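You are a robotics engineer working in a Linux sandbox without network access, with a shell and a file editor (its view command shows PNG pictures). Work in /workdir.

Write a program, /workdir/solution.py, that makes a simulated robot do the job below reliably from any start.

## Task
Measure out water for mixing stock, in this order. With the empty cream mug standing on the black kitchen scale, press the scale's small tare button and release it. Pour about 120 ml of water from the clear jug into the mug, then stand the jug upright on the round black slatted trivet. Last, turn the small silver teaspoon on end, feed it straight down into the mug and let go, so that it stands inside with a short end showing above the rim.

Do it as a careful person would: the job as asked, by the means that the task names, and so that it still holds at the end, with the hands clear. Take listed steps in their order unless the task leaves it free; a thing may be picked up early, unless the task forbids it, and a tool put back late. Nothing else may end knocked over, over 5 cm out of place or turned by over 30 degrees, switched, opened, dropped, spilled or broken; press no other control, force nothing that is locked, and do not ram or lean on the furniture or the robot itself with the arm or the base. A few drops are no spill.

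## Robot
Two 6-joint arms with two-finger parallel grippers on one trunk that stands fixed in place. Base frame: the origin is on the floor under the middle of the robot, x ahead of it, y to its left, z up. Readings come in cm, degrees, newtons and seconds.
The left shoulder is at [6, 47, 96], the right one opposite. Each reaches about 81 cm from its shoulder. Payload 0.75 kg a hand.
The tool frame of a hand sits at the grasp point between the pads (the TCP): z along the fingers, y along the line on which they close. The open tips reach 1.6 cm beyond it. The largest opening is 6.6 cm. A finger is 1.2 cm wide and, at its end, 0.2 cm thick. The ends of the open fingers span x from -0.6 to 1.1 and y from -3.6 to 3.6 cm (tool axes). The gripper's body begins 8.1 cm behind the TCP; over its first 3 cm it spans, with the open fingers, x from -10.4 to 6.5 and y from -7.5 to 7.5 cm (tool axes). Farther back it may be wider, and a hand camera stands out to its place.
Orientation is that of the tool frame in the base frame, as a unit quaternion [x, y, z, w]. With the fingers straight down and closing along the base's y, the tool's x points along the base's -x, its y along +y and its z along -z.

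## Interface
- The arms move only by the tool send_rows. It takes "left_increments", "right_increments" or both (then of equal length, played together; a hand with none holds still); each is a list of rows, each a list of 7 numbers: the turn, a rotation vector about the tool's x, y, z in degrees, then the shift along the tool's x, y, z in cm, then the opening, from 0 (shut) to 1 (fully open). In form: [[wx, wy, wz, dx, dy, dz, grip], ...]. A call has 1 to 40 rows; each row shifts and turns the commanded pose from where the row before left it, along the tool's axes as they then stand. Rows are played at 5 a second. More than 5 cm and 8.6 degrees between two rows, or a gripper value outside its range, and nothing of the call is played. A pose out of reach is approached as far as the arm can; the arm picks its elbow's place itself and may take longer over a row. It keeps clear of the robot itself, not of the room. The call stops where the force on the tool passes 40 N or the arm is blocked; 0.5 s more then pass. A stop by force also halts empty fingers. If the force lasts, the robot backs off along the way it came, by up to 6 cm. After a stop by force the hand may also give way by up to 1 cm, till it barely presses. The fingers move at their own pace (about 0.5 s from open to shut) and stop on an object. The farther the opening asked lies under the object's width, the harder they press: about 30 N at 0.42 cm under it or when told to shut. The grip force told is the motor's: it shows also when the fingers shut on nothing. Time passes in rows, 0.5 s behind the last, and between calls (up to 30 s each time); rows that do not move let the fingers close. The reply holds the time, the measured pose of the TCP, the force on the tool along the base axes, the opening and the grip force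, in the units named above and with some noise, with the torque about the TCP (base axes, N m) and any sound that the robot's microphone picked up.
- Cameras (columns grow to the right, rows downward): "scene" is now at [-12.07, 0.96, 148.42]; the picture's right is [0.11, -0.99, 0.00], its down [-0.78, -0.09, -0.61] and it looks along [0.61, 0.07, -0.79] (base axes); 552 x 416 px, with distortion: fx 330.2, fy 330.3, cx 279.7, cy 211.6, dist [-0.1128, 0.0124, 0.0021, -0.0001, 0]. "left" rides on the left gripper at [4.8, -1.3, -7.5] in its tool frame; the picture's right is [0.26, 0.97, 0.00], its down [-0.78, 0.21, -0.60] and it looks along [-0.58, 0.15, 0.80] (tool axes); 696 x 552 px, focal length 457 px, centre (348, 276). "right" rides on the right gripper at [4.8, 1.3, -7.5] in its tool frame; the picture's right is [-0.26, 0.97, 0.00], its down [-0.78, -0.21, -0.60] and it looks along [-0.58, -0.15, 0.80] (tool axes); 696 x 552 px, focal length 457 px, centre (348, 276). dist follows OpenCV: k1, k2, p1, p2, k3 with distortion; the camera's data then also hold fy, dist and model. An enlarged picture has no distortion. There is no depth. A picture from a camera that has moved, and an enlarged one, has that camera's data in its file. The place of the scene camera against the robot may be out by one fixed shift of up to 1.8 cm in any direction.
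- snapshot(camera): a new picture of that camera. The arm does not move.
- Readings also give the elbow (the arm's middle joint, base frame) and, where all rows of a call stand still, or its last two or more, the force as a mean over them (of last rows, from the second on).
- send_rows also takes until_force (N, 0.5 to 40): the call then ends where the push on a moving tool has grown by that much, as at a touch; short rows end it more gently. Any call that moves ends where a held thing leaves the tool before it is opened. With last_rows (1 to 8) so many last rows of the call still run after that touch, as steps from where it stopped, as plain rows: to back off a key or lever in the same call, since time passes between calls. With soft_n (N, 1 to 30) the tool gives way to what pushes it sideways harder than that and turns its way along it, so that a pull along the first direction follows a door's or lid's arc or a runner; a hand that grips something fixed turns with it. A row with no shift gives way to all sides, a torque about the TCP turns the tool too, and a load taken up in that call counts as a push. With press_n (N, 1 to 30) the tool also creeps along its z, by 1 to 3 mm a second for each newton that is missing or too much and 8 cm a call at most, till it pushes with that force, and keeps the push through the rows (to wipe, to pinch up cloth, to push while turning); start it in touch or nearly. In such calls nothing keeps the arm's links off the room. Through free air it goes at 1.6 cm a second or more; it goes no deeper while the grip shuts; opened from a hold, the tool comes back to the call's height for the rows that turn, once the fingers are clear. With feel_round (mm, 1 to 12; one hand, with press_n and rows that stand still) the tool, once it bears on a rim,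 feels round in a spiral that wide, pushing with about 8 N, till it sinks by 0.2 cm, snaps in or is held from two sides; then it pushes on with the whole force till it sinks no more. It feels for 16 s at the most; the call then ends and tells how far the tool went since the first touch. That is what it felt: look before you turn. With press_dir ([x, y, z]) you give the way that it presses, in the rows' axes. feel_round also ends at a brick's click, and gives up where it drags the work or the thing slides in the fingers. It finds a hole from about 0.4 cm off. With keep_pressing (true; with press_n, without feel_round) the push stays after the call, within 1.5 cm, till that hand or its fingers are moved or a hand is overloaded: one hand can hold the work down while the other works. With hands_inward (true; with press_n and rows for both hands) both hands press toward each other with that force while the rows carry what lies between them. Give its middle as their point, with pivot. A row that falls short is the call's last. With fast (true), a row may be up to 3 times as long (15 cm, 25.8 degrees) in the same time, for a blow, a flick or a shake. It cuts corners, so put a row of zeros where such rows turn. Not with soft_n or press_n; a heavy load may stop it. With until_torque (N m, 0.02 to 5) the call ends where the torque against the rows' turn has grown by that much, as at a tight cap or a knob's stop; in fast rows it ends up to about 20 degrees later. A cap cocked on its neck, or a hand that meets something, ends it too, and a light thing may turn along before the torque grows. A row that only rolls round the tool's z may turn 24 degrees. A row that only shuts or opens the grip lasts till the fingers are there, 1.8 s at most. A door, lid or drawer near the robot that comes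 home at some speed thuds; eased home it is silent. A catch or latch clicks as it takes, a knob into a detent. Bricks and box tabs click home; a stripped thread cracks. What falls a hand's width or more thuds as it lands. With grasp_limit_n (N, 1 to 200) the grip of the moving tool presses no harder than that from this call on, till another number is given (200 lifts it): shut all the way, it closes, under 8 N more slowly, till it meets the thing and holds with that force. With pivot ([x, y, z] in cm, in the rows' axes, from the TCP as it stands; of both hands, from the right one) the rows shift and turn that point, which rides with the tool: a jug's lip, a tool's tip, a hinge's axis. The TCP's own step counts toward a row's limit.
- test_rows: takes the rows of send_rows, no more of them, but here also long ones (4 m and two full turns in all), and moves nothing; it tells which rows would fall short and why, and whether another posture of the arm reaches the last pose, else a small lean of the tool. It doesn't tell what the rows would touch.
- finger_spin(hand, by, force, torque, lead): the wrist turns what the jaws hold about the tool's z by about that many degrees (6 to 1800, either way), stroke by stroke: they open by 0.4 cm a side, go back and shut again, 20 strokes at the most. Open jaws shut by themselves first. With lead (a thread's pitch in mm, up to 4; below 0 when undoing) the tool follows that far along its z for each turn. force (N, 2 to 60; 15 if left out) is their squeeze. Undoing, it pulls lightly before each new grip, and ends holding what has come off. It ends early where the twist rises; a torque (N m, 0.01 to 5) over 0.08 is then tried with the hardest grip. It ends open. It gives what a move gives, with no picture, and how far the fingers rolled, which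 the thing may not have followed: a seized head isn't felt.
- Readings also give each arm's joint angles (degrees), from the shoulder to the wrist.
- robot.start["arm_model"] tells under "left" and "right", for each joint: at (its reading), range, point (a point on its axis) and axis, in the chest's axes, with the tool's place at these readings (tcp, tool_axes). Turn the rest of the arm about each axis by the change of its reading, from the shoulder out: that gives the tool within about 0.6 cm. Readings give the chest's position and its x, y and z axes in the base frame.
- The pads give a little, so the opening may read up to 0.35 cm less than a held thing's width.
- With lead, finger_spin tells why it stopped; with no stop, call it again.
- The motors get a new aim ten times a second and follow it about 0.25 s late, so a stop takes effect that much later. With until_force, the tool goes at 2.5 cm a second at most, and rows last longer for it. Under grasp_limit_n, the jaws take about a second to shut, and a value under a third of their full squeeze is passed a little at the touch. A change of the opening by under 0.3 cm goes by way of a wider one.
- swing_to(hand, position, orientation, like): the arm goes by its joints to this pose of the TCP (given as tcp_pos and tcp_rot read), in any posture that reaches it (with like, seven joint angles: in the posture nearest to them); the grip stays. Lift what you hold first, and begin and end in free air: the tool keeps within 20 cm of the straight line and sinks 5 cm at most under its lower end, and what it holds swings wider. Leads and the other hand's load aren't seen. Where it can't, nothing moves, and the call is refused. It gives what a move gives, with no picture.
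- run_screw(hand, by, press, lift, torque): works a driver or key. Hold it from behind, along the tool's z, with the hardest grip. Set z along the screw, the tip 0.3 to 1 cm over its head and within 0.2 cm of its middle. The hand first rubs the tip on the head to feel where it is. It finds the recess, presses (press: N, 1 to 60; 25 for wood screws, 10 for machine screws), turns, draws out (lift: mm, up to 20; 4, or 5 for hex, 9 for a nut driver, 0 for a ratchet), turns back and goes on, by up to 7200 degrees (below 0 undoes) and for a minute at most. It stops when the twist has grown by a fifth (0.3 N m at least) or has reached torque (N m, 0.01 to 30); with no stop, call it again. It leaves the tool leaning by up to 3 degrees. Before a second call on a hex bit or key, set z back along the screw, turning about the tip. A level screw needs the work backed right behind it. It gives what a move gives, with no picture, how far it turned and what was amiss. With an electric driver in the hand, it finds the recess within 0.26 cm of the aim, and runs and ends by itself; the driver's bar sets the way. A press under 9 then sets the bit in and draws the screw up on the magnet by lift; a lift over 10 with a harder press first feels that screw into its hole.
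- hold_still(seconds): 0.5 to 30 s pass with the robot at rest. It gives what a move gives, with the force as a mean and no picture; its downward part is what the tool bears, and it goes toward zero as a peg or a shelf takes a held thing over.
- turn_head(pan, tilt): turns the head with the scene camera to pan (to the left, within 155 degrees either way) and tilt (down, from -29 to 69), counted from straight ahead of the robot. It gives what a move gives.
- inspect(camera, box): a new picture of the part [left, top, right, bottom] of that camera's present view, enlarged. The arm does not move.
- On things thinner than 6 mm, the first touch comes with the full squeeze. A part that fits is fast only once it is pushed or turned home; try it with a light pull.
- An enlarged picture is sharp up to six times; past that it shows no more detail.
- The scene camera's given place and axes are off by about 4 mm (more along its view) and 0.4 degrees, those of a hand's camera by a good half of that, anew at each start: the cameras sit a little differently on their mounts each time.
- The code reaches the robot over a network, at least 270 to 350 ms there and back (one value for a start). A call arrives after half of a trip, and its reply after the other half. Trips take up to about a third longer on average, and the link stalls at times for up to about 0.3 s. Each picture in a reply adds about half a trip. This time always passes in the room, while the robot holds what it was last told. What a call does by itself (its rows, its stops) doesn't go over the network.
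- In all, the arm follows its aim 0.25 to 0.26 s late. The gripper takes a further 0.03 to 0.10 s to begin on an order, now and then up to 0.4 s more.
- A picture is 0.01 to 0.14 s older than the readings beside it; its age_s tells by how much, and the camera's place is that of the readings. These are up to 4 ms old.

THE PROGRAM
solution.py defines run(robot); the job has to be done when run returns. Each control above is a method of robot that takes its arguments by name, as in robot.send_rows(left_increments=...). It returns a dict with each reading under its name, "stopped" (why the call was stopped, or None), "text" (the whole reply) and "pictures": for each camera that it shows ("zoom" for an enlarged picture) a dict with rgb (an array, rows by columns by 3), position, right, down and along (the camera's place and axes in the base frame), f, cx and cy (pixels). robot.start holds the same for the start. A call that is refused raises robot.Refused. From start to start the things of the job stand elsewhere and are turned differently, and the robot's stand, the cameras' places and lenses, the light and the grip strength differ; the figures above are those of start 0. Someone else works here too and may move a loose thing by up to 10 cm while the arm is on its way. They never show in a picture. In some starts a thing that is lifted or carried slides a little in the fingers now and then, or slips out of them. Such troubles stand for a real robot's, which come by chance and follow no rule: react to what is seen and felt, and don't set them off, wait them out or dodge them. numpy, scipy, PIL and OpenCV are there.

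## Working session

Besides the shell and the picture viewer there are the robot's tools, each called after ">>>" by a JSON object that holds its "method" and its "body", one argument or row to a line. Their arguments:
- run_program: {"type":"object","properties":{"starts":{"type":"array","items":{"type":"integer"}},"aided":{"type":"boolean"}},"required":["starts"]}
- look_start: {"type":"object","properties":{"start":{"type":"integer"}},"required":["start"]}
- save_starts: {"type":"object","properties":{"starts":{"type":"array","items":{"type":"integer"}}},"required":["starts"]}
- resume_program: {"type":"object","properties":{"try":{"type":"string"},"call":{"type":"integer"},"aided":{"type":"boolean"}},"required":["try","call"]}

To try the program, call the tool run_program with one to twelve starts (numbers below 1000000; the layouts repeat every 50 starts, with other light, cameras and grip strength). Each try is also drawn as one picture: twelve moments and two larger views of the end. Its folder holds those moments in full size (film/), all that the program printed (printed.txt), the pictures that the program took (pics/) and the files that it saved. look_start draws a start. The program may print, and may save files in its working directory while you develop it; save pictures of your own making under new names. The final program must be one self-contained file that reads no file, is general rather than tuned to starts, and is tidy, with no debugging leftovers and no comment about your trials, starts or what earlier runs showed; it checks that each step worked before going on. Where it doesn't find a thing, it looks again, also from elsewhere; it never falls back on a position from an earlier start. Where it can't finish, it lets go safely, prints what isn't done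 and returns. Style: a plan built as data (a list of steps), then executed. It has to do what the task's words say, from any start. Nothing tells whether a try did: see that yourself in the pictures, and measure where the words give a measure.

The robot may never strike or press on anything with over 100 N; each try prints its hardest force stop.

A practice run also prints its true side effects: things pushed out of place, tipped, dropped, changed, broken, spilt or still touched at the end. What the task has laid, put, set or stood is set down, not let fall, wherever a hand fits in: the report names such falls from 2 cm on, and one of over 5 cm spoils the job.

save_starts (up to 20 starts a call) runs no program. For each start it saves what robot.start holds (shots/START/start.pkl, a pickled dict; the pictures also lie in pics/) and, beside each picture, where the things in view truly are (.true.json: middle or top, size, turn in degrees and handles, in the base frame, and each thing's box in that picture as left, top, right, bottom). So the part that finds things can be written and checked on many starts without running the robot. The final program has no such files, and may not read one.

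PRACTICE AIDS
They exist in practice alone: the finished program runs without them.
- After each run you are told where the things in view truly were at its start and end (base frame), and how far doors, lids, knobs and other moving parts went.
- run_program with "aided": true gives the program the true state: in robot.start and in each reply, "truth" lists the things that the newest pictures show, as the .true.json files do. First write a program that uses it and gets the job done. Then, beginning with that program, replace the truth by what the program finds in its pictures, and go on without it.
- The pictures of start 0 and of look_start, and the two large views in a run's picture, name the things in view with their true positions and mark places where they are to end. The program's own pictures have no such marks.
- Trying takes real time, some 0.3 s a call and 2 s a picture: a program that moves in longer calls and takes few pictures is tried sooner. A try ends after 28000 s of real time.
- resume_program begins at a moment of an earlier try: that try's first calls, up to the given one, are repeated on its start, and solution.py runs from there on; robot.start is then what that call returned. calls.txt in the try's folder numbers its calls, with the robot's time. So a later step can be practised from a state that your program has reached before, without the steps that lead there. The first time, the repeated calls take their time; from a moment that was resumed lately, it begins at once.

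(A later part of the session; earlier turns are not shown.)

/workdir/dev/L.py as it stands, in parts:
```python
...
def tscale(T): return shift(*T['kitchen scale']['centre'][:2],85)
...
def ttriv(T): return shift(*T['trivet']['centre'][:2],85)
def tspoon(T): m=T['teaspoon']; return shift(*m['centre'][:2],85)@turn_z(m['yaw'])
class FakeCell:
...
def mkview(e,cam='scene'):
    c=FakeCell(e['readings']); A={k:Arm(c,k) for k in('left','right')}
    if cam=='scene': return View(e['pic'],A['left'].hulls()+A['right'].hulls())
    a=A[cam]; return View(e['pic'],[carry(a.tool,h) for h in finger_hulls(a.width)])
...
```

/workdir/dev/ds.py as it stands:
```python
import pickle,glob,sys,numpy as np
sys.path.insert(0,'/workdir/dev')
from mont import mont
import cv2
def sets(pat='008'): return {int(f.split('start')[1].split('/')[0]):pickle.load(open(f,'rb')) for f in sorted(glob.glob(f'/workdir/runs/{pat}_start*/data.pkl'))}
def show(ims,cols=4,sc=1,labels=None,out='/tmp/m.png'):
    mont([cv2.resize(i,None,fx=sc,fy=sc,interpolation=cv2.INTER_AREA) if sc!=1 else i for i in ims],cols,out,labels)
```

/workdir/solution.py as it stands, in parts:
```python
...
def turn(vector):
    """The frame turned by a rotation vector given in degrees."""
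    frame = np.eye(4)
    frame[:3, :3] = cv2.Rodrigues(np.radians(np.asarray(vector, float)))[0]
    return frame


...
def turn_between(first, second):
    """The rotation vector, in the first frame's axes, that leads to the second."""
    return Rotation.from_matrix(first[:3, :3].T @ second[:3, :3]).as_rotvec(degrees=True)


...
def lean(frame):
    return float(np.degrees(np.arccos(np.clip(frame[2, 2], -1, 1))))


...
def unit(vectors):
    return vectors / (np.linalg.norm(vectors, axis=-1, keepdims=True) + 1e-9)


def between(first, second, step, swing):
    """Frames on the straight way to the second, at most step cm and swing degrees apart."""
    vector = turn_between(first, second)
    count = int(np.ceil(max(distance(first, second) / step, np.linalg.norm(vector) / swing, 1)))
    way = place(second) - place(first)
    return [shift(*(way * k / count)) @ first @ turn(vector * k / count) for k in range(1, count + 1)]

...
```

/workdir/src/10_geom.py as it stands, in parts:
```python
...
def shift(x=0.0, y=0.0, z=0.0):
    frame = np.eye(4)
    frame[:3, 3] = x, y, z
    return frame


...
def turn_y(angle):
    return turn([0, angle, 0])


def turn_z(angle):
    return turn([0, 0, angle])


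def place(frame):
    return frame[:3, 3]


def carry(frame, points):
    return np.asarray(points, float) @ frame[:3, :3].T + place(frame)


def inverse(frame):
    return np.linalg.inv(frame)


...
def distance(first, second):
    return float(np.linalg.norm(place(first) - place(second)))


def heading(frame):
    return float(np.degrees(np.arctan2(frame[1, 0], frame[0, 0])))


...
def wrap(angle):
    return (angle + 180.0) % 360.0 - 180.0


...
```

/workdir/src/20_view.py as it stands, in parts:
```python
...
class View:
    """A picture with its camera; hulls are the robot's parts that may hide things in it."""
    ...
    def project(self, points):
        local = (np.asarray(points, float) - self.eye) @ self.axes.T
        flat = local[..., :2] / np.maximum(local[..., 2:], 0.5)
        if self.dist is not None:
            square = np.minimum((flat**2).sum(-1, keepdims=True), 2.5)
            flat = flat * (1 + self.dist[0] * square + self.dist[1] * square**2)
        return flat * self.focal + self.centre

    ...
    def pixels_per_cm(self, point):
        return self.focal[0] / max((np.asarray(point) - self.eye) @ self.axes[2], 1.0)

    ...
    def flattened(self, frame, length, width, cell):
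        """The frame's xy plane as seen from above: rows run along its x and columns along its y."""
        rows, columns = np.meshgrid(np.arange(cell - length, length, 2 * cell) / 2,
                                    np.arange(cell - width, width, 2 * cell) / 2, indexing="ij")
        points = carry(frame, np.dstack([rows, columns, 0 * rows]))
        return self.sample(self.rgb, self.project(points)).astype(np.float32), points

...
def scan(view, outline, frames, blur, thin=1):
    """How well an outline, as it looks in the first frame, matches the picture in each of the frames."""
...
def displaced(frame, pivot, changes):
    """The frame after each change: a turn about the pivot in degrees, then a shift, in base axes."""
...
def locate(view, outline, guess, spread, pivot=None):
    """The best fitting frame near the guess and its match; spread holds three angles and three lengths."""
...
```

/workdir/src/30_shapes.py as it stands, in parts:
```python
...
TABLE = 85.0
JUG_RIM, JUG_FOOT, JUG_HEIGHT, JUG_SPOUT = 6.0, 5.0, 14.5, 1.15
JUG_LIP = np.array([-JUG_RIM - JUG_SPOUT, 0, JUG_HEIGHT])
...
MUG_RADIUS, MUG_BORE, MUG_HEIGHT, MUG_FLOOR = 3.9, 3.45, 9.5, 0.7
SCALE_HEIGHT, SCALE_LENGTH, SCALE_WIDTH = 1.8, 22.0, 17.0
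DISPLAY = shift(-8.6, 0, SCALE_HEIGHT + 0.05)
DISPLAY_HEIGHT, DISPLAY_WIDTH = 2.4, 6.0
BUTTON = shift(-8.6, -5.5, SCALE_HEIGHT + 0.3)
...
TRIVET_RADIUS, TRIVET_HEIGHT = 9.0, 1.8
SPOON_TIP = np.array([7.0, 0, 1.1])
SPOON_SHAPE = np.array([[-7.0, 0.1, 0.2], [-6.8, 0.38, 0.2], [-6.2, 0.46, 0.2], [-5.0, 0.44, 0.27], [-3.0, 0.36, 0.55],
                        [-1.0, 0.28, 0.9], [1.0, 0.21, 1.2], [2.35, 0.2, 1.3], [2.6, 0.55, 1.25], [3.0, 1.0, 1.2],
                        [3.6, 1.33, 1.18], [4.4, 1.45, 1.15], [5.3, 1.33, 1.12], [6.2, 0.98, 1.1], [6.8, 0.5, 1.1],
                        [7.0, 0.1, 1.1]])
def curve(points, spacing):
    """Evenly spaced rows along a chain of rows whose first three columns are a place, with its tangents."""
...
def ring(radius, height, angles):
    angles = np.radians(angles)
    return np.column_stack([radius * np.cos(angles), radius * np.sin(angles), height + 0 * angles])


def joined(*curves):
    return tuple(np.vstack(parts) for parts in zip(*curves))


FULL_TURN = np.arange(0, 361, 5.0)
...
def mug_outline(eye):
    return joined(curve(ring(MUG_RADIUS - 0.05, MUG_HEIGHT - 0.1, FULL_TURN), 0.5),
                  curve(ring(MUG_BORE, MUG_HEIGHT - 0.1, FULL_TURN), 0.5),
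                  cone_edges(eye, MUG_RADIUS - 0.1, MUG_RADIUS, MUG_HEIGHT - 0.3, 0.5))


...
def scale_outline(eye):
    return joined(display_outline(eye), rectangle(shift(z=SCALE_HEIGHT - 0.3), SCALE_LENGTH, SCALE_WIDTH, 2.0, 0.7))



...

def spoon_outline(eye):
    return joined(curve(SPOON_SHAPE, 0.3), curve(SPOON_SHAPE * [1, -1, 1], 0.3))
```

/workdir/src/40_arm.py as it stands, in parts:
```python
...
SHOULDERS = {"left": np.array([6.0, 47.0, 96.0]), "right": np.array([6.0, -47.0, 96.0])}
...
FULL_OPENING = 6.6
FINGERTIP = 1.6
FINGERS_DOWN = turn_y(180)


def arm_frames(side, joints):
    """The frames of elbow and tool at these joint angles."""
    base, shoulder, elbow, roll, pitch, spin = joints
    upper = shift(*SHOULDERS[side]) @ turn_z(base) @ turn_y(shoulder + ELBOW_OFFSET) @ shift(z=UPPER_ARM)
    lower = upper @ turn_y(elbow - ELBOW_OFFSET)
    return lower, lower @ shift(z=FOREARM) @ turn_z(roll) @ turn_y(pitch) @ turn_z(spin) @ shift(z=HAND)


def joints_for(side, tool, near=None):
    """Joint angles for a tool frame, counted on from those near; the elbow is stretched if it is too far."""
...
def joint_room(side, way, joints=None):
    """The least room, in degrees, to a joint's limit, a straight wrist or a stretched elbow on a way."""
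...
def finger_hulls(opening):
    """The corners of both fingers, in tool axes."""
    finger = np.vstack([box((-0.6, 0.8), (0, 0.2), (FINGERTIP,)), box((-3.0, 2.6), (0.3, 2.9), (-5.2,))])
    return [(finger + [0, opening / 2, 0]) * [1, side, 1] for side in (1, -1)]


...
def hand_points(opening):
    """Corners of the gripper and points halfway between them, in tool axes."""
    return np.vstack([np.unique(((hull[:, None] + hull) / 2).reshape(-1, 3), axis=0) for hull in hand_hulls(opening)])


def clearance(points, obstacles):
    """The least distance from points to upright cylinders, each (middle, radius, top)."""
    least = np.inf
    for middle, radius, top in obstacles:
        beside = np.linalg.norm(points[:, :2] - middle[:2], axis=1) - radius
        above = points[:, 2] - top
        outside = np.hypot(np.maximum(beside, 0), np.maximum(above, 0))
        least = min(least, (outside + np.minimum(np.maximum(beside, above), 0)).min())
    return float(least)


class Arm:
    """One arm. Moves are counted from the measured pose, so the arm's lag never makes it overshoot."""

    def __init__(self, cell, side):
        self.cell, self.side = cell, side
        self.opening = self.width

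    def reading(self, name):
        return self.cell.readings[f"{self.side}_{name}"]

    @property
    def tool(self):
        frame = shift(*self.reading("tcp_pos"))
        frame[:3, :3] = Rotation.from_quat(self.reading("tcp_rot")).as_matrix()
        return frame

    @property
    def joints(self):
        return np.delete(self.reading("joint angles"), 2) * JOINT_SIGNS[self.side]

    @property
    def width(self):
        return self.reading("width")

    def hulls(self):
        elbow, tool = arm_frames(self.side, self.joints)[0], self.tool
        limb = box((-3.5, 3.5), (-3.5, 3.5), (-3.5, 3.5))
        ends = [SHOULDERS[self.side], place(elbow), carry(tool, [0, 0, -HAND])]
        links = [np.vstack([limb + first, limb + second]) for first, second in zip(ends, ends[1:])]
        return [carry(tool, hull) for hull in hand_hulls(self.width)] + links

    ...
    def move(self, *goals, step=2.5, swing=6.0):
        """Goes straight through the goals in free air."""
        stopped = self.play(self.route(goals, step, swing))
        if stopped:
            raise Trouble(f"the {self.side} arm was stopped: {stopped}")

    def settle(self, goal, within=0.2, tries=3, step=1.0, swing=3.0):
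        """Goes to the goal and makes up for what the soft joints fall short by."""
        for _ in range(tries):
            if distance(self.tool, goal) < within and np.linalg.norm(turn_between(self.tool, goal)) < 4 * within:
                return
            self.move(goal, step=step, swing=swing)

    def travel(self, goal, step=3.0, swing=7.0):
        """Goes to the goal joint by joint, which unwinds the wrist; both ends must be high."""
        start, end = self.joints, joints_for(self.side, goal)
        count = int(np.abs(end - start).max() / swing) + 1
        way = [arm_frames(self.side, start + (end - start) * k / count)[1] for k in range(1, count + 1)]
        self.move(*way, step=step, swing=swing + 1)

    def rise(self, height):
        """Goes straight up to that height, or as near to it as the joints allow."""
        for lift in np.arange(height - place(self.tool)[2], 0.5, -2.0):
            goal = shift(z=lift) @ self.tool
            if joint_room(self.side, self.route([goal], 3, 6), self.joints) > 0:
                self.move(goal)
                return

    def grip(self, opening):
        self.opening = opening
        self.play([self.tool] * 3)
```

```bash
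cd /workdir && cat > src/00_head.py <<'E'
"""Tares the scale, pours 120 ml into the mug, stands the jug on the trivet and the teaspoon in the mug.

Things are found by fitting their outlines to edges in the pictures. Frames are 4 x 4 matrices in the base
frame; lengths are in cm and angles in degrees.
"""
import re
from collections import Counter, namedtuple
from functools import cached_property
from itertools import product

import cv2
import numpy as np
from scipy.spatial.transform import Rotation


class Trouble(Exception):
    """A step did not work out."""

E
python3 - <<'E'
s=open('/workdir/src/40_arm.py').read()
a=s.index('def clearance'); b=s.index('class Arm')
s=s[:a]+'''def lift_needed(points, obstacles, gap):
    """How far points must rise to keep a gap from upright cylinders, each (middle, radius, top)."""
    lift = -np.inf
    for middle, radius, top in obstacles:
        beside = np.maximum(np.linalg.norm(points[:, :2] - middle[:2], axis=1) - radius, 0)
        near = beside < gap
        lift = (top + np.sqrt(gap**2 - beside[near]**2) - points[near, 2]).max(initial=lift)
    return float(lift)


def clearance(points, obstacles):
    """The least distance from points to the obstacles."""
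    return min(np.hypot(np.maximum(np.linalg.norm(points[:, :2] - middle[:2], axis=1) - radius, 0),
                        np.maximum(points[:, 2] - top, 0)).min() for middle, radius, top in obstacles)


def level(top):
    """An obstacle that fills the room up to that height."""
    return np.zeros(3), np.inf, top


def hopping(way, points, obstacles, gap):
    """The way, raised smoothly wherever points that ride on it would come too near an obstacle."""
    lifts = np.array([max(lift_needed(carry(frame, points), obstacles, gap), 0) for frame in way])
    index = np.arange(len(way))
    lifts = (lifts - 1.2 * np.abs(index[:, None] - index)).max(1)
    return [shift(z=lift) @ frame for lift, frame in zip(lifts, way)]


'''+s[b:]
a=s.index('    def travel'); b=s.index('    def rise')
s=s[:a]+'''    def travel(self, goal, load=None):
        """Goes to the goal joint by joint, high above the worktop, and then straight down to it."""
        points = hand_points(FULL_OPENING) if load is None else np.vstack([hand_points(self.width), load])
        start, end = (self.joints, joints_for(self.side, goal))
        count = int(np.abs(end - start).max() / 7) + 1
        way = [arm_frames(self.side, start + (end - start) * k / count)[1] for k in range(count + 1)]
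        self.move(*hopping(way, points, [level(TRAVEL_HEIGHT)], 1.0), goal, step=3.0, swing=8.0)

'''+s[b:]
a=s.index('    def rise'); b=s.index('    def grip')
s=s[:a]+'''    def withdraw(self, length):
        self.move(self.tool @ shift(z=-length), step=1.5)

    def park(self):
        self.travel(shift(28, np.sign(SHOULDERS[self.side][1]) * 45, 117) @ FINGERS_DOWN)

'''+s[b:]
s=s.replace("FINGERS_DOWN = turn_y(180)\n","FINGERS_DOWN = turn_y(180)\nTRAVEL_HEIGHT = TABLE + 18.5\n")
s=s.replace('''    def hulls(self):''','''    @property
    def holding(self):
        return self.opening == 0 and self.width > 0.2

    def hulls(self):''')
open('/workdir/src/40_arm.py','w').write(s)
E
cat > src/50_cell.py <<'E'

# ---------------------------------------------------------------- the robot and its cameras

HEAD_POSES = [(0, 52), (14, 47), (-14, 57)]


class Cell:
    """The robot with its newest readings, its arms and its cameras."""

    def __init__(self, robot):
        self.robot, self.readings = robot, robot.start
        self.left, self.right = Arm(self, "left"), Arm(self, "right")
        self.eye_too_high = 0.0
        self.wide = None

    def call(self, name, **arguments):
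        try:
            reply = getattr(self.robot, name)(**arguments)
        except self.robot.Refused as refusal:
            raise Trouble(f"{name} was refused: {refusal}") from refusal
        if "left_tcp_pos" in reply:
            self.readings = reply
        return reply

    def scene_view(self, picture):
        view = View(picture, self.left.hulls() + self.right.hulls())
        view.eye = view.eye - [0, 0, self.eye_too_high]
        return view

    def overview(self, pan, tilt):
        self.call("turn_head", pan=pan, tilt=tilt)
        self.wide = self.scene_view(self.call("snapshot", camera="scene")["pictures"]["scene"])
        return self.wide

    def zoom(self, point, radius):
        """An enlarged picture from the scene camera of what lies within the radius of the point."""
        reach = min(radius * self.wide.pixels_per_cm(point), self.wide.size[1] / 2 - 2) * np.array([4 / 3, 1])
        middle = np.clip(self.wide.project(point), reach, self.wide.size - reach)
        corners = [int(value) for value in (*(middle - reach), *(middle + reach))]
        return self.scene_view(self.call("inspect", camera="scene", box=corners)["pictures"]["zoom"])

    def hand_view(self, arm):
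        picture = self.call("snapshot", camera=arm.side)["pictures"][arm.side]
        return View(picture, [carry(arm.tool, hull) for hull in finger_hulls(arm.width)])
E
cat > src/60_find.py <<'E'

# ---------------------------------------------------------------- finding the things

GLYPHS = {
    "0": "158851 495584 781077 870078 870069 870078 781077 495495 168961",
    "1": "047700 688800 517800 007800 007810 007810 007810 337833 788888",
    "2": "168861 695596 550088 000396 003882 038720 387100 795444 888888",
    "3": "168861 685586 440087 002485 007861 002387 440068 784488 278872",
    "4": "001771 005881 028681 065581 371581 752582 888888 111582 000471",
    "5": "578884 683332 671100 686761 785685 110178 320078 783585 278861",
    "6": "048861 396586 781021 874651 886696 881079 781069 495387 168972",
    "7": "788888 455488 000393 001870 004930 018700 039500 059300 058200",
    "8": "268861 683485 871186 484583 288871 771286 860078 782387 279972",
    "9": "167750 684584 870187 870178 685588 167678 121187 684594 278850",
    "g": "278667 693398 870078 870078 781188 398788 033278 483386 158851",
}


def read_glyph(ink):
    if ink.shape[0] < 12:
        return "-"
    cells = cv2.resize(ink, (6, 9), interpolation=cv2.INTER_AREA).ravel()
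    likeness, name = max((np.corrcoef(cells, [int(c) for c in shades.replace(" ", "")])[0, 1], name)
                         for name, shades in GLYPHS.items())
    return name if likeness > 0.8 else "?"


def read_display(view, scale):
    """The grams that the scale shows, or None where the display is hidden or unreadable."""
    grey = view.flattened(scale @ DISPLAY @ turn_z(180), DISPLAY_HEIGHT - 0.2, DISPLAY_WIDTH - 0.3, 0.04)[0].mean(2)
    paper = cv2.morphologyEx(grey, cv2.MORPH_CLOSE, np.ones((21, 21))) + 1
    if paper.min() < 0.5 * np.median(paper):
        return None
    ink = 1 - grey / paper
    ink = np.clip(ink / np.percentile(ink, 97), 0, 1)
    blobs = cv2.connectedComponentsWithStats((ink > 0.5).astype(np.uint8))[2][1:]
    text = "".join(read_glyph(ink[y:y + h, x:x + w]) for x, y, w, h, area in sorted(map(tuple, blobs)) if area > 40)
    return int(text[:-1]) if re.fullmatch(r"-?\d+g", text) else None


def peaks(scores, spots, count=5):
    """The indices of the highest scores whose spots lie well apart."""
    found = []
    for _ in range(count):
        found.append(int(np.argmax(scores)))
        scores = np.where(np.linalg.norm(spots - spots[found[-1]], axis=1) < 5, -np.inf, scores)
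    return found


def outline_guesses(view, outline, yaws=None):
    """Places on the worktop where an outline matches; without yaws the thing is round."""
    spots = np.array(list(product(np.arange(16.0, 80), np.arange(-50.0, 40), [TABLE])))
    spots = spots[np.argsort(np.linalg.norm(spots - spots.mean(0), axis=1))]
    if yaws is None:
        angles = np.degrees(np.arctan2(spots[:, 1] - view.eye[1], spots[:, 0] - view.eye[0]))
    else:
        spots, angles = np.repeat(spots, len(yaws), axis=0), np.tile(yaws, len(spots))
    frames = displaced(np.eye(4), np.zeros(3), np.column_stack([np.outer(angles, [0, 0, 1]), spots]))
    return frames[peaks(scan(view, outline, frames, 2, thin=2), spots)]


def spoon_guesses(view, cell=0.25):
    """Places where something of the spoon's shape stands out from bare worktop around it."""
    picture, points = view.flattened(shift(40, 22, TABLE + 0.8), 56, 80, cell)
    ground = cv2.medianBlur(picture.astype(np.uint8), 29).astype(np.float32)
    odd = np.minimum(4 * np.linalg.norm(picture - ground, axis=2) / (np.linalg.norm(ground, axis=2) + 60), 1)
    grey = picture.mean(2)
    bare = (1 - odd) * np.clip(3.5 * grey / (np.percentile(grey, 75) + 1) - 1.5, 0, 1)
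    rows, columns = np.mgrid[-9:9.01:cell, -9:9.01:cell]
    yaws, scores = np.arange(0, 360, 7.5), []
    for yaw in np.radians(yaws):
        along, aside = rows * np.cos(yaw) + columns * np.sin(yaw), columns * np.cos(yaw) - rows * np.sin(yaw)
        gap = np.abs(aside) - np.interp(along, *SPOON_SHAPE.T[:2]) + np.maximum(np.abs(along) - SPOON_TIP[0], 0)
        parts = [(odd, (gap < 0.15) & (along < 2)), (odd, (gap < 0.15) & (along >= 2)), (bare, abs(gap - 1.6) < 0.6)]
        handle, bowl, around = (cv2.filter2D(image, -1, part / part.sum()) for image, part in parts)
        scores.append((handle * bowl * around**2).ravel())
    spots, scores = points.reshape(-1, 3), np.array(scores)
    return [shift(*spots[k, :2], TABLE) @ turn_z(yaws[scores[:, k].argmax()]) for k in peaks(scores.max(0), spots, 7)]


def fit_jug(view, guess):
    """Fits the round body first and then looks for the side that the handle is on."""
    body = locate(view, jug_body_outline, guess, (0, 0, 0, 1.2, 1.2, 0))[0]
    turned = [body @ turn_z(yaw) for yaw in range(0, 360, 3)]
    best = max(turned, key=lambda frame: scan(view, jug_outline, frame[None], 2)[0])
    return locate(view, jug_outline, best, (0, 0, 2, 0.4, 0.4, 0))


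def fitter(outline, *spread):
    return lambda view, guess: locate(view, outline, guess, spread)


Thing = namedtuple("Thing", "name middle radius guesses fit least_match")
SCALE = Thing("scale", 3, 13, lambda view: outline_guesses(view, scale_and_mug_outline, [0, -8, 8, -16, 16]),
              fitter(panel_outline, 0, 0, 4, 1.2, 1.2, 1.5), 0.5)
MUG = Thing("mug", 5, 10, None, fitter(mug_outline, 0, 0, 0, 1.5, 1.5, 0), 0.35)
JUG = Thing("jug", 7, 14, lambda view: outline_guesses(view, jug_body_outline), fit_jug, 0.35)
TRIVET = Thing("trivet", 1, 12, lambda view: outline_guesses(view, trivet_outline),
               fitter(trivet_outline, 0, 0, 0, 1.5, 1.5, 0), 0.4)
SPOON = Thing("teaspoon", 1, 9, spoon_guesses, fitter(spoon_outline, 0, 0, 5, 1, 1, 0), 0.48)


def confirm(cell, thing, guess):
    """The thing's frame, if an enlarged picture shows it near the guess."""
    frame, match = thing.fit(cell.zoom(place(guess) + [0, 0, thing.middle], thing.radius), guess)
    return frame if match > thing.least_match else None


def find(cell, thing, *likely):
    """Looks at the likely places first, then all over the worktop and with the head turned other ways."""
    for pose in [None] + HEAD_POSES:
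        for guess in likely if pose is None else thing.guesses(cell.overview(*pose)):
            frame = None if guess is None else confirm(cell, thing, guess)
            if frame is not None:
                return frame
    raise Trouble(f"the {thing.name} was not found")


def sight(cell, arm, outline, guess, point, least_match, doubt=1.0):
    """A thing's frame as the hand's camera sees it, which makes up for the error in the hand's readings."""
    spread = doubt * np.array([2.5, 2.5, 3.5, 1.3, 1.3, 0.8])
    frame, match = locate(cell.hand_view(arm), outline, guess, spread, carry(guess, point))
    if match < least_match:
        raise Trouble("the hand's camera does not show the thing where it was")
    return frame
E
python3 - <<'E'
s=open('/workdir/src/30_shapes.py').read()
s=s.replace('''def spoon_outline''','''def scale_and_mug_outline(eye):
    points, tangents = mug_outline(carry(inverse(MUG_ON_SCALE), eye))
    return joined(scale_outline(eye), (carry(MUG_ON_SCALE, points), tangents))


def spoon_outline''')
s=s.replace("DISPLAY = shift","MUG_ON_SCALE = shift(1.8, 0, SCALE_HEIGHT)\nDISPLAY = shift")
open('/workdir/src/30_shapes.py','w').write(s)
E
cat > /tmp/a.py <<'E'
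exec(open('/workdir/dev/L.py').read())
D=sets()
for s,d in D.items():
    T=d['scene']['T']; v=mkview(d['scene'])
    g=SCALE.guesses(v); i=[distance(f,tscale(T))<4 for f in g].index(True)
    z=mkview(d['scale']); F,m=SCALE.fit(z,g[i]); dz=place(F)[2]-85
    out=f"{s} scale#{i} {m:.2f} {place(F)-place(tscale(T))} {heading(F):.1f} ocr {read_display(z,F)}"
    z.eye=z.eye-[0,0,dz]; F=shift(z=-dz)@F; v.eye=v.eye-[0,0,dz]
    M,m=MUG.fit(z,F@MUG_ON_SCALE); out+=f" mug {m:.2f} {(place(M)-place(F@MUG_ON_SCALE))[:2]}"
    for th,key,tf in ((JUG,'jug',tjug),(TRIVET,'trivet',ttriv),(SPOON,'spoon',tspoon)):
        g=th.guesses(v); i=[distance(f,tf(T))<4 for f in g].index(True); z=mkview(d[key]); z.eye=z.eye-[0,0,dz]
        F,m=th.fit(z,g[i]); out+=f" | {key}#{i} {m:.2f} {(place(F)-place(tf(T)))[:2]}"+(f" {wrap(heading(F)-heading(tf(T))):.0f}" if key!='trivet' else '')
    print(out)
E
python3 /tmp/a.py
```

```text
1 scale#0 0.74 [0.41 0.08 2.08] 0.0 ocr 300 mug 0.56 [-0.07 -0.03] | jug#0 0.69 [ 0.39 -0.17] -1 | trivet#0 0.52 [ 0.9 -0.3] | spoon#0 0.75 [0.4  0.04] 0
10 scale#0 0.78 [-0.51  0.32  0.71] 0.1 ocr 300 mug 0.61 [-0.01 -0.01] | jug#0 0.64 [-0.44  0.14] 0 | trivet#0 0.66 [-0.52  0.26] | spoon#0 0.74 [-0.72  0.21] -0
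11 scale#0 0.71 [0.16 0.14 0.71] 0.2 ocr 300 mug 0.59 [ 0.04 -0.02] | jug#0 0.62 [0.4  0.15] -1 | trivet#0 0.67 [ 0.56 -0.01] | spoon#0 0.70 [0.09 0.17] 0
14 scale#0 0.74 [ 0.44 -0.24  0.89] 0.2 ocr 300 mug 0.62 [ 0.09 -0.01] | jug#0 0.69 [ 0.59 -0.16] 1 | trivet#0 0.82 [ 0.89 -0.27] | spoon#1 0.78 [ 0.24 -0.3 ] 1
20 scale#0 0.75 [-0.29 -0.96  0.91] -0.1 ocr 300 mug 0.56 [0.03 0.03] | jug#0 0.59 [-0.01 -1.26] 0 | trivet#0 0.68 [-0.04 -1.25] | spoon#4 0.74 [-0.36 -0.98] -0
26 scale#0 0.71 [-0.14  0.19  1.11] 0.4 ocr 300 mug 0.54 [0.12 0.02] | jug#0 0.67 [ 0.11 -0.05] 1 | trivet#0 0.70 [0.65 0.2 ] | spoon#0 0.71 [-0.25  0.3 ] 1
29 scale#0 0.77 [-0.8  -0.28  1.87] -0.4 ocr 300 mug 0.56 [ 0.04 -0.01] | jug#0 0.69 [-1.05 -0.45] 0 | trivet#0 0.81 [-1.  -0.5] | spoon#0 0.68 [-0.62 -0.16] -1
38 scale#0 0.73 [ 0.99 -0.42  1.68] -0.3 ocr 300 mug 0.53 [0.11 0.01] | jug#0 0.64 [ 0.93 -0.6 ] -1 | trivet#0 0.53 [ 1.46 -0.9 ] | spoon#0 0.66 [ 1.14 -0.5 ] -0
5 scale#0 0.72 [0.02 0.32 1.91] 0.5 ocr 300 mug 0.60 [ 0.05 -0.01] | jug#0 0.73 [ 0.13 -0.  ] 1 | trivet#0 0.76 [0.72 0.21] | spoon#0 0.73 [-0.06  0.35] 0
7 scale#0 0.75 [ 0.07 -0.32  0.88] -0.2 ocr 300 mug 0.56 [ 0.05 -0.01] | jug#0 0.67 [-0.15 -0.1 ] 1 | trivet#0 0.67 [ 0.03 -0.45] | spoon#0 0.67 [ 0.15 -0.4 ] -0
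8 scale#0 0.70 [0.43 0.12 0.99] 0.4 ocr 300 mug 0.54 [0.06 0.02] | jug#0 0.64 [ 0.47 -0.04] 1 | trivet#0 0.63 [1.05 0.12] | spoon#0 0.62 [0.44 0.08] 1
```

```bash
cd /workdir && python3 - <<'E'
s=open('src/60_find.py').read()
s=s.replace("lambda view: outline_guesses(view, ","lambda cell: outline_guesses(cell.wide, ")
s=s.replace('''def spoon_guesses(view, cell=0.25):
    """Places where something of the spoon's shape stands out from bare worktop around it."""
    picture, points = view.flattened(shift(40, 22, TABLE + 0.8), 56, 80, cell)''','''def spoon_guesses(view, grain=0.25):
    """Places where something of the spoon's shape stands out from bare worktop around it."""
    picture, points = view.flattened(shift(*SPOON_AREA), 56, 80, grain)''')
s=s.replace("np.mgrid[-9:9.01:cell, -9:9.01:cell]","np.mgrid[-9:9.01:grain, -9:9.01:grain]")
s=s.replace('1, 9, spoon_guesses, fitter(spoon_outline, 0, 0, 5, 1, 1, 0), 0.48)','1, 9, lambda cell: spoon_guesses(cell.zoom(SPOON_AREA, 32)),\n              fitter(spoon_outline, 0, 0, 5, 1, 1, 0), 0.48)')
s=s.replace("GLYPHS = {","SPOON_AREA = np.array([38.0, 24.0, TABLE + 0.8])\nGLYPHS = {")
s=s.replace('''    for pose in [None] + HEAD_POSES:
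        for guess in likely if pose is None else thing.guesses(cell.overview(*pose)):
            frame = None if guess is None else confirm(cell, thing, guess)
            if frame is not None:
                return frame
    raise''','''    def guesses():
        yield from (guess for guess in likely if guess is not None)
        for pose in HEAD_POSES:
            cell.overview(*pose)
            yield from thing.guesses(cell)

    for guess in guesses():
        frame = confirm(cell, thing, guess)
        if frame is not None:
            return frame
    raise''')
open('src/60_find.py','w').write(s)
s=open('src/50_cell.py').read()
s=s.replace('''["scene"])
        return self.wide
''','''["scene"])
''')
open('src/50_cell.py','w').write(s)
s=open('src/30_shapes.py').read()
s=s.replace('''    return joined(curve(SPOON_SHAPE, 0.3), curve(SPOON_SHAPE * [1, -1, 1], 0.3))
''','''    """Both sides of handle and bowl, and the bowl's belly where it shows beyond the rim."""
    towards = unit((eye - SPOON_BOWL) / SPOON_BOWL_SIZE)
    across = unit(np.cross(towards, [0, 0, 1]))
    below = np.cross(towards, across)
    belly = ring(1, 0, np.arange(10, 171, 10.0))[:, :2] @ [across, below] * SPOON_BOWL_SIZE + SPOON_BOWL
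    return joined(curve(SPOON_SHAPE, 0.3), curve(SPOON_SHAPE * [1, -1, 1], 0.3), curve(belly, 0.4))
''')
s=s.replace("SPOON_SHAPE = ","SPOON_BOWL, SPOON_BOWL_SIZE = np.array([4.7, 0, 1.15]), np.array([2.25, 1.45, 1.0])\nSPOON_SHAPE = ")
open('src/30_shapes.py','w').write(s)
E
cat > src/70_job.py <<'E'

# ---------------------------------------------------------------- the job

WATER = 120
JUG_BAR, JUG_CORNER = np.array([9.65, 0, 9.0]), np.array([8.7, 0, 12.8])
JUG_GRIP = shift(*JUG_BAR) @ turn_z(90) @ turn_y(-72) @ FINGERS_DOWN @ shift(z=1.6)
JUG_SKIN = np.vstack([curve([JUG_LIP, (-6.2, 0, 12.5), (-5.8, 0, 11), (-JUG_FOOT, 0, 0)], 0.5)[0],
                      *[ring(JUG_FOOT + height / JUG_HEIGHT, height, FULL_TURN[::3]) for height in range(0, 15, 2)]])
SPOON_PINCH = np.array([-4.7, 0, 0])


def rating(side, way, obstacles, opening):
    """How comfortable a way of the tool is: the less of joint room and clearance, up to a limit."""
    points = hand_points(opening)
    return min(joint_room(side, way), 6 * min(clearance(carry(tool, points), obstacles) for tool in way), 22)


def facing(frame, yaw):
    """An upright frame at the same place with that heading."""
    return shift(*place(frame)) @ turn_z(yaw)


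def around(frame, point, yaw):
    """The frame turned about the vertical through a point."""
    return shift(*point) @ turn_z(yaw) @ shift(*-point) @ frame


class Job:
    """Where the things are, and the steps that work on them."""

    def __init__(self, robot):
        self.cell = Cell(robot)
        self.left, self.right = self.cell.left, self.cell.right
        self.scale = self.mug = self.jug = self.trivet = self.spoon = None
        self.jug_in_hand = self.spoon_in_hand = None
        self.presses = 0
        self.poured = None

    # ------------------------------------------------------------ looking

    def mug_room(self):
        """The mug as obstacles, with room for its handle on any side."""
        foot = place(self.mug)
        return [(foot, radius, foot[2] + MUG_HEIGHT - lower) for radius, lower in ((MUG_RADIUS, 0), (6.2, 1.3), (7.7, 2.5))]

    def jug_room(self):
        top = place(self.jug)[2] + JUG_HEIGHT
        return [(place(self.jug), JUG_RIM + 1, top), (carry(self.jug, [8, 0, 0]), 2.5, top)]

    def low_room(self):
        ends = [(carry(self.scale, [x, 0, 0]), 10.0, TABLE + SCALE_HEIGHT) for x in (-4, 4)]
        return [*ends, (place(self.trivet), TRIVET_RADIUS, TABLE + TRIVET_HEIGHT), level(TABLE)]

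    def find_scale(self):
        """Finds the scale and the mug. The scale's known size tells the scene camera's true height."""
        scale = find(self.cell, SCALE, self.scale)
        error = place(scale)[2] - TABLE
        self.cell.eye_too_high += error
        self.scale = shift(z=-error) @ scale
        self.mug = self.scale @ MUG_ON_SCALE
        self.find_mug()

    def find_mug(self):
        mug = confirm(self.cell, MUG, self.mug)
        if mug is None:
            raise Trouble("the mug is not seen on the scale")
        self.mug = mug

    def weigh(self):
        display = place(self.scale @ DISPLAY)
        for _ in range(3):
            view = self.cell.zoom(display, 5)
            grams = read_display(view, self.scale)
            if grams is None:
                grams = read_display(view, locate(view, display_outline, self.scale, (0, 0, 2, 1, 1, 0.5), display)[0])
            if grams is not None:
                return grams
        raise Trouble("the scale's display cannot be read")

    def survey(self):
        self.clear_hands()
        self.find_scale()
        self.jug = find(self.cell, JUG, self.jug)
        self.trivet = find(self.cell, TRIVET, self.trivet)

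    def clear_hands(self):
        """Takes the empty hands out of the way, open."""
        for arm, load in ((self.left, self.spoon_in_hand), (self.right, self.jug_in_hand)):
            if load is None:
                arm.stand_by()

    # ------------------------------------------------------------ the tare button

    def tare(self):
        def way_of(choice):
            return [shift(z=height) @ self.scale @ choice[1] for height in (16, 0)]

        presses = [(arm, BUTTON @ turn_z(yaw) @ turn_y(-22) @ FINGERS_DOWN @ shift(-0.45, 0, -FINGERTIP))
                   for arm in (self.left, self.right) for yaw in (0, -15, 15)]
        arm, press = max(presses, key=lambda choice: rating(choice[0].side, way_of(choice), self.mug_room() + self.jug_room(), 0))
        arm.opening = 0
        arm.travel(shift(z=7) @ self.scale @ press)
        scale = self.scale
        for height, doubt in ((7, 1.0), (2.5, 0.4)):
            arm.settle(shift(z=height) @ scale @ press)
            scale = sight(self.cell, arm, panel_outline, scale, place(BUTTON), 0.42, doubt)
        arm.settle(shift(z=1.0) @ scale @ press, within=0.15)
        arm.move(shift(z=-0.7 - 0.3 * min(self.presses, 3)) @ scale @ press, step=0.3)
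        self.presses += 1
        arm.move(shift(z=8) @ arm.tool)
        arm.stand_by()
        self.find_scale()
        grams = self.weigh()
        if abs(grams) > 1:
            raise Trouble(f"the scale shows {grams} g after the press")

    # ------------------------------------------------------------ the jug

    def grip_rating(self, jug):
        grip = jug @ JUG_GRIP
        way = [grip @ shift(z=-12), grip, shift(z=6) @ grip]
        return rating("right", way, self.mug_room(), 3)

    def turn_jug(self):
        """Turns the jug where it stands, by the top of its handle, till the hand can take the handle from the side."""
        if self.jug_in_hand is not None:
            return
        self.jug = find(self.cell, JUG, self.jug)
        best = max(range(-105, -84, 5), key=lambda yaw: self.grip_rating(facing(self.jug, yaw)))
        for _ in range(3):
            if -120 < heading(self.jug) < -70 and self.grip_rating(self.jug) > self.grip_rating(facing(self.jug, best)) / 2:
                return
            self.swing_handle(best)
            self.jug = find(self.cell, JUG, self.jug)
        raise Trouble("the jug's handle does not come round")

    def swing_handle(self, yaw):
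        def comfort(choice):
            flip, pinch, sweep = choice
            way = [self.jug @ turn_z(angle) @ pinch for angle in np.linspace(0, sweep, 14)]
            way = [shift(z=8) @ way[0], *way]
            return min(rating("right", way, self.mug_room(), 4), 12) - abs(sweep) / 90 - 3 * (flip == 0)

        arm, short = self.right, wrap(yaw - heading(self.jug))
        choices = [(flip, shift(*JUG_CORNER) @ turn_z(flip) @ FINGERS_DOWN, sweep)
                   for flip in (180, 0) for sweep in (short, short - 360 * np.sign(short))]
        _, pinch, sweep = max(choices, key=comfort)
        arm.opening = FULL_OPENING
        arm.travel(shift(z=7) @ self.jug @ pinch)
        jug = self.jug
        for height, doubt in ((7, 1.0), (3.5, 0.4)):
            arm.settle(shift(z=height) @ jug @ pinch)
            jug = sight(self.cell, arm, jug_outline, jug, JUG_CORNER, 0.33, doubt)
        arm.opening = 4.5
        arm.settle(jug @ pinch)
        arm.grip(0)
        if not 1.2 < arm.width < 3:
            raise Trouble("the fingers missed the top of the jug's handle")
        start = shift(z=0.5) @ arm.tool
        axis = carry(jug, [0, 0, JUG_CORNER[2]])
        arm.move(*[around(start, axis, angle) for angle in np.linspace(0, sweep, int(abs(sweep) / 4) + 2)])
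        arm.grip(4.5)
        arm.stand_by()

    def lift_jug(self):
        if self.jug_in_hand is not None:
            return
        arm, jug = self.right, self.jug
        arm.opening = FULL_OPENING
        arm.travel(jug @ shift(-1.5) @ JUG_GRIP @ shift(z=-13))
        for inward, back, doubt in ((1.5, 13, 1.0), (0, 7.5, 0.5)):
            arm.settle(jug @ shift(-inward) @ JUG_GRIP @ shift(z=-back))
            jug = sight(self.cell, arm, jug_outline, jug, JUG_BAR, 0.3, doubt)
        arm.opening = 3.2
        arm.settle(jug @ JUG_GRIP @ shift(z=-4.5))
        arm.settle(jug @ JUG_GRIP)
        arm.grip(0)
        if not 0.6 < arm.width < 1.5:
            raise Trouble("the fingers missed the jug's handle")
        self.jug_in_hand = inverse(arm.tool) @ self.jug
        self.carry_jug(shift(z=4) @ self.jug @ turn_y(4), step=0.5)
        self.see_jug_in_hand(1.0)

    def held_jug(self):
        if self.right.width < 0.4:
            raise Trouble("the jug has left the hand")
        return self.right.tool @ self.jug_in_hand

    def carry_jug(self, *goals, step=1.2, swing=3.0):
        self.right.move(*[goal @ inverse(self.jug_in_hand) for goal in goals], step=step, swing=swing)

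    def see_jug_in_hand(self, doubt):
        """Measures how the jug hangs in the hand; tells how far its lip was from where it was thought to be."""
        guess = self.held_jug()
        view = self.cell.zoom(carry(guess, [0, 0, JUG_HEIGHT / 2]), 14)
        spread = doubt * np.array([4, 4, 4, 1, 1, 1])
        jug, match = locate(view, jug_outline, guess, spread, carry(guess, JUG_BAR))
        if match < 0.33:
            raise Trouble("the jug is not seen in the hand")
        self.jug_in_hand = inverse(self.right.tool) @ jug
        return np.linalg.norm(carry(jug, JUG_LIP) - carry(guess, JUG_LIP))

    def tilted_jug(self, yaw, tilt, back=0.3, gap=1.6):
        """The tilted jug with its lip that far short of the mug's middle, as low as leaves a gap."""
        frame = facing(self.mug, yaw) @ shift(back, 0, MUG_HEIGHT + 2.5) @ turn_y(-tilt) @ shift(*-JUG_LIP)
        lift = lift_needed(carry(frame, JUG_SKIN), self.mug_room() + self.low_room(), gap)
        return shift(z=max(lift, 0)) @ frame

    def bring_jug(self, *goals):
        """Carries the jug through the goals, over whatever is in the way."""
        way = [self.held_jug()]
        for goal in goals:
            way += between(way[-1], goal, 1.2, 2.5)
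        self.carry_jug(*hopping(way, JUG_SKIN, self.mug_room() + self.low_room(), 2.5)[1:], step=2.0, swing=4.0)

    def pour(self):
        if self.poured is not None:
            return

        def stations(yaw):
            return [self.tilted_jug(yaw, tilt, back, 3.0) for tilt, back in ((0, 13), (15, 8), (28, 3), (36, 0.3))]

        def room(yaw):
            way = stations(yaw) + [self.tilted_jug(yaw, tilt) for tilt in (55, 68)]
            return joint_room("right", [jug @ inverse(JUG_GRIP) for jug in way])

        self.find_scale()
        yaw = max(range(-100, -59, 5), key=room)
        self.bring_jug(*stations(yaw))
        try:
            self.poured = self.meter_water(yaw, 36.0)
        finally:
            self.carry_jug(*stations(yaw)[::-1])

    def meter_water(self, yaw, tilt):
        """Tilts the jug by the scale's reading, slower as the amount nears; gives the grams at rest."""
        grams = self.weigh()
        while grams < WATER - 5:
            before, then, flowing = grams, self.cell.readings["time_s"], False
            rate, start = 0.0, grams
            while grams + 1.8 * rate < WATER:
                if tilt > 85:
                    raise Trouble("the jug gives no more water")
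                if grams - start < 2:
                    if tilt < 50:
                        self.find_mug()
                        self.see_jug_in_hand(0.5)
                    tilt += 5 if tilt < 48 else 1.0
                else:
                    wanted = np.clip((WATER - grams) / 6, 2, 8)
                    tilt += np.clip(0.07 * wanted + 0.12 * (wanted - rate), -1, 1.2)
                self.carry_jug(self.tilted_jug(yaw, tilt), swing=2.0)
                grams, now = self.weigh(), self.cell.readings["time_s"]
                rate, before, then = (grams - before) / (now - then), grams, now
            tilt -= 9
            self.carry_jug(self.tilted_jug(yaw, tilt), swing=4.0)
            self.cell.call("hold_still", seconds=1.5)
            grams = self.weigh()
        return grams

    def stand_jug(self):
        def goal_at(yaw):
            return shift(z=TRIVET_HEIGHT) @ facing(self.trivet, yaw)

        def comfort(yaw):
            grip = goal_at(yaw) @ JUG_GRIP
            return rating("right", [shift(z=4) @ grip, grip, grip @ shift(z=-9)], self.mug_room(), 3) - abs(yaw + 95) / 20

        arm = self.right
        for _ in range(4):
            known, self.trivet = self.trivet, find(self.cell, TRIVET, self.trivet)
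            goal = goal_at(max(range(-125, -79, 5), key=comfort))
            if distance(known, self.trivet) < 1.5 and distance(self.held_jug(), shift(z=3) @ goal) < 2.5:
                break
            self.bring_jug(shift(z=3) @ goal)
            self.see_jug_in_hand(0.7)
        self.carry_jug(shift(z=1.5) @ goal, step=0.6)
        self.carry_jug(shift(z=-1.0) @ goal, step=0.4)
        arm.grip(3.2)
        self.jug, self.jug_in_hand = goal, None
        arm.stand_by()
        self.jug = find(self.cell, JUG, goal)
        if distance(self.jug, goal) > TRIVET_RADIUS - JUG_FOOT:
            raise Trouble("the jug does not stand on the trivet")

    # ------------------------------------------------------------ the teaspoon

    def pick_spoon(self):
        if self.spoon_in_hand is not None:
            return

        def pinch_of(flip, forward, aside):
            return shift(*SPOON_PINCH) @ turn([aside, -forward, 0]) @ turn_z(flip) @ FINGERS_DOWN @ shift(z=-FINGERTIP)

        def comfort(choice):
            way = [shift(z=height) @ self.spoon @ pinch_of(*choice) for height in (9, 0)]
            room = rating("left", way, self.mug_room() + self.jug_room(), 3)
            return min(room, 15) - 5 * (choice[0] != 0) - (abs(choice[1]) + abs(choice[2])) / 5

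        arm = self.left
        self.find_scale()
        spoon = self.spoon = find(self.cell, SPOON, self.spoon)
        pinch = pinch_of(*max(product((0, 180), (0, 10, -10), (0, 10, -10)), key=comfort))
        arm.opening = 4.5
        arm.travel(shift(z=8) @ spoon @ pinch)
        for height, doubt in ((8, 0.8), (3, 0.4)):
            arm.settle(shift(z=height) @ spoon @ pinch)
            spoon = sight(self.cell, arm, spoon_outline, spoon, SPOON_PINCH, 0.48, doubt)
        arm.opening = 2.6
        arm.settle(shift(z=1.0) @ spoon @ pinch)
        arm.move(shift(z=-0.7) @ spoon @ pinch, step=0.3)
        arm.grip(0)
        self.spoon_in_hand = inverse(pinch)
        arm.move(shift(z=3) @ arm.tool, step=0.6)
        if not 0.3 < arm.width < 1.2:
            raise Trouble("the fingers missed the teaspoon")

    def held_spoon(self):
        if self.left.width < 0.15:
            raise Trouble("the teaspoon has left the hand")
        return self.left.tool @ self.spoon_in_hand

    def feed_spoon(self):
        def on_end(yaw, height):
            """The spoon bowl down over the mug's middle, its tip that high above the mug's foot."""
            return facing(self.mug, yaw) @ shift(z=height) @ turn_y(90) @ turn_z(0) @ shift(-SPOON_TIP[0], 0, -0.7)

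        def tool_at(yaw, height):
            return on_end(yaw, height) @ inverse(self.spoon_in_hand)

        def comfort(yaw):
            way = [tool_at(yaw, MUG_HEIGHT + 3), tool_at(yaw, MUG_FLOOR), tool_at(yaw, MUG_FLOOR) @ shift(z=-6)]
            return rating("left", way, self.jug_room(), 3) - abs(yaw - 95) / 10

        arm, before = self.left, self.weigh()
        yaw = max(range(70, 126, 5), key=comfort)
        arm.travel(tool_at(yaw, MUG_HEIGHT + 3), carry(self.spoon_in_hand, SPOON_SHAPE))
        for doubt in (1.0, 0.5, 0.5, 0.5):
            arm.settle(tool_at(yaw, MUG_HEIGHT + 2.5))
            self.find_mug()
            guess = self.held_spoon()
            spoon, match = locate(self.cell.zoom(place(guess), 10), spoon_outline, guess,
                                  doubt * np.array([4, 4, 4, 1.2, 1.2, 0.6]), carry(guess, SPOON_PINCH))
            if match < 0.4:
                raise Trouble("the teaspoon is not seen in the hand")
            self.spoon_in_hand = inverse(arm.tool) @ spoon
            if np.linalg.norm(carry(spoon, SPOON_TIP) - carry(on_end(yaw, MUG_HEIGHT + 2.5), SPOON_TIP)) < 0.6:
                break
        arm.move(tool_at(yaw, MUG_HEIGHT - 2), step=0.6)
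        arm.settle(tool_at(yaw, MUG_FLOOR + 0.3), tries=2, step=0.8)
        arm.grip(3.0)
        self.spoon = self.spoon_in_hand = None
        arm.stand_by()
        if self.weigh() - before < 5:
            raise Trouble("the scale does not bear the teaspoon")

    # ------------------------------------------------------------ after trouble

    def recover(self):
        if self.right.width < 0.4:
            self.jug_in_hand = None
        if self.left.width < 0.15:
            self.spoon_in_hand = None
        self.clear_hands()

    def give_up(self):
        self.recover()
E
cat > src/80_plan.py <<'E'

# ---------------------------------------------------------------- the plan

Step = namedtuple("Step", "title action back")  # after trouble, the plan goes back by that many steps
PLAN = [
    Step("find the things", Job.survey, 0),
    Step("tare the scale", Job.tare, 1),
    Step("turn the jug's handle towards the hand", Job.turn_jug, 0),
    Step("lift the jug", Job.lift_jug, 1),
    Step("pour 120 ml into the mug", Job.pour, 2),
    Step("stand the jug on the trivet", Job.stand_jug, 3),
    Step("pick up the teaspoon", Job.pick_spoon, 0),
    Step("stand the teaspoon in the mug", Job.feed_spoon, 1),
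]
TRIES = 5


def run(robot):
    job, failures, index = Job(robot), Counter(), 0
    while index < len(PLAN):
        step = PLAN[index]
        try:
            if failures["unsettled"]:
                failures["unsettled"] = 0
                job.recover()
            step.action(job)
            index += 1
        except Trouble as trouble:
            print(f"{step.title}: {trouble}")
            failures.update([step.title, "unsettled"])
            if failures[step.title] == TRIES:
                job.give_up()
                print("Not done: " + "; ".join(step.title for step in PLAN[index:]))
                return
            index -= step.back
    print(f"Done, with {job.poured} g of water in the mug.")
E
python3 - <<'E'
s=open('/workdir/src/40_arm.py').read()
a=s.index('    def withdraw'); b=s.index('    def grip')
s=s[:a]+'''    def stand_by(self):
        """Lets go, backs off along the fingers and goes to wait beside the scene."""
        rest = shift(28, np.sign(SHOULDERS[self.side][1]) * 45, 117) @ FINGERS_DOWN
        if lift_needed(carry(self.tool, hand_points(self.width)), [level(TRAVEL_HEIGHT)], 1.0) > 0:
            if self.opening < 3:
                self.grip(3.0)
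            self.move(self.tool @ shift(z=-9), step=1.5)
        if distance(self.tool, rest) > 4:
            self.travel(rest)

'''+s[b:]
s=s.replace('''    @property
    def holding(self):
        return self.opening == 0 and self.width > 0.2

''','')
open('/workdir/src/40_arm.py','w').write(s)
E
cat > dev/tail.py <<'E'

# ================= development only
import pickle as _pk, time as _time, traceback as _tb
np.set_printoptions(precision=1, suppress=True, linewidth=200)
_T={}; _log=open('log.txt','w'); _fits=[]; _state={'cell':None,'n':0}
def _p(*a):
    c=_state['cell']; print(f"[{_state['n']:3d} {c.readings['time_s'] if c else 0:5.1f}]",*a,file=_log,flush=True)
def _note(r):
    for t in r.get('truth') or []:
        if 'centre' in t: _T[t['name']]=t
def _tr(n):
    t=_T.get(n)
    return '' if not t else f"{n}:{t['centre']} yaw {t.get('yaw')} tilt {t.get('tilt')} z {t.get('foot_top_z')}"
_call=Cell.call
def _c(self,name,**kw):
    _state['cell']=self
    r=_call(self,name,**kw); _note(r); _state['n']+=1
    if name=='send_rows':
        side='left' if 'left_increments' in kw else 'right'; rows=kw[side+'_increments']
        _p(f"  {side} rows {len(rows)} pos {r[side+'_tcp_pos']} F {r[side+'_ft_force']} w {r[side+'_width']} q {r[side+'_joint angles']}",r['stopped'] or '', 'SOUND '+[l for l in r['text'].split('\n') if 'sound' in l.lower()][0] if 'sound' in r['text'].lower() else '')
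    return r
Cell.call=_c
_locate=locate
def locate(view,outline,guess,spread,pivot=None):
    f,m=_locate(view,outline,guess,spread,pivot)
    pv=place(guess) if pivot is None else pivot; loc=carry(inverse(guess),pv); nm=outline.__name__[:-8]
    key={'jug':'water jug','spoon':'teaspoon','mug':'mug','trivet':'trivet','panel':'kitchen scale'}.get(nm)
    extra=''
    if nm=='jug': extra=f"ctr {carry(f,[1.65,0,7.25])}"
    if nm=='spoon': extra=f"ctr {carry(f,[0,0,0.7])}"
    if nm!='jug_body':
        _p(f"fit#{len(_fits)} {nm} m={m:.2f} at {place(f)} yaw {heading(f):.0f} lean {lean(f):.0f} moved {carry(f,loc)-pv} {turn_between(guess,f)} {extra} | {_tr(key)}")
        im=view.rgb.copy(); pts,_=outline(carry(inverse(f),view.eye))
        for u in view.project(carry(f,pts)): cv2.circle(im,(int(round(u[0]*8)),int(round(u[1]*8))),7,(255,0,0),-1,cv2.LINE_AA,3)
        cv2.imwrite(f'fit{len(_fits):03d}_{nm}.jpg',im[...,::-1])
        _fits.append(dict(nm=nm,jpg=cv2.imencode('.png',view.rgb)[1] if KEEP else None,view={k:v for k,v in view.__dict__.items() if k in('size','eye','axes','focal','centre','dist','hulls')},guess=guess,spread=spread,pivot=pivot,frame=f,match=m,T=dict(_T)))
    return f,m
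KEEP=True
_weigh=Job.weigh
def _w(self):
    g=_weigh(self); _p('weigh',g); return g
Job.weigh=_w
def _wrap(step):
    def act(job):
        _p('=== '+step.title)
        try: step.action(job)
        except Trouble as t: _p('TROUBLE',t); raise
    return step._replace(action=act)
PLAN[:]=[_wrap(s) for s in PLAN]
_run=run
def run(robot):
    _note(robot.start)
    try: _run(robot)
    except Exception: print(_tb.format_exc()[-700:])
    _pk.dump(_fits,open('fits.pkl','wb'))
E
cat > build.sh <<'E'
#!/bin/bash
cd /workdir
python3 - "$@" <<'P'
import glob,sys
parts=[open(f).read().strip('\n') for f in sorted(glob.glob('src/*.py'))]
s='\n\n\n'.join(parts)+'\n'
for extra in sys.argv[1:]: s+=open(extra).read()
open('solution.py','w').write(s); compile(s,'solution.py','exec'); print(len(s.split('\n')),'lines')
P
E
chmod +x build.sh && ./build.sh dev/tail.py
```

```text
1196 lines
```

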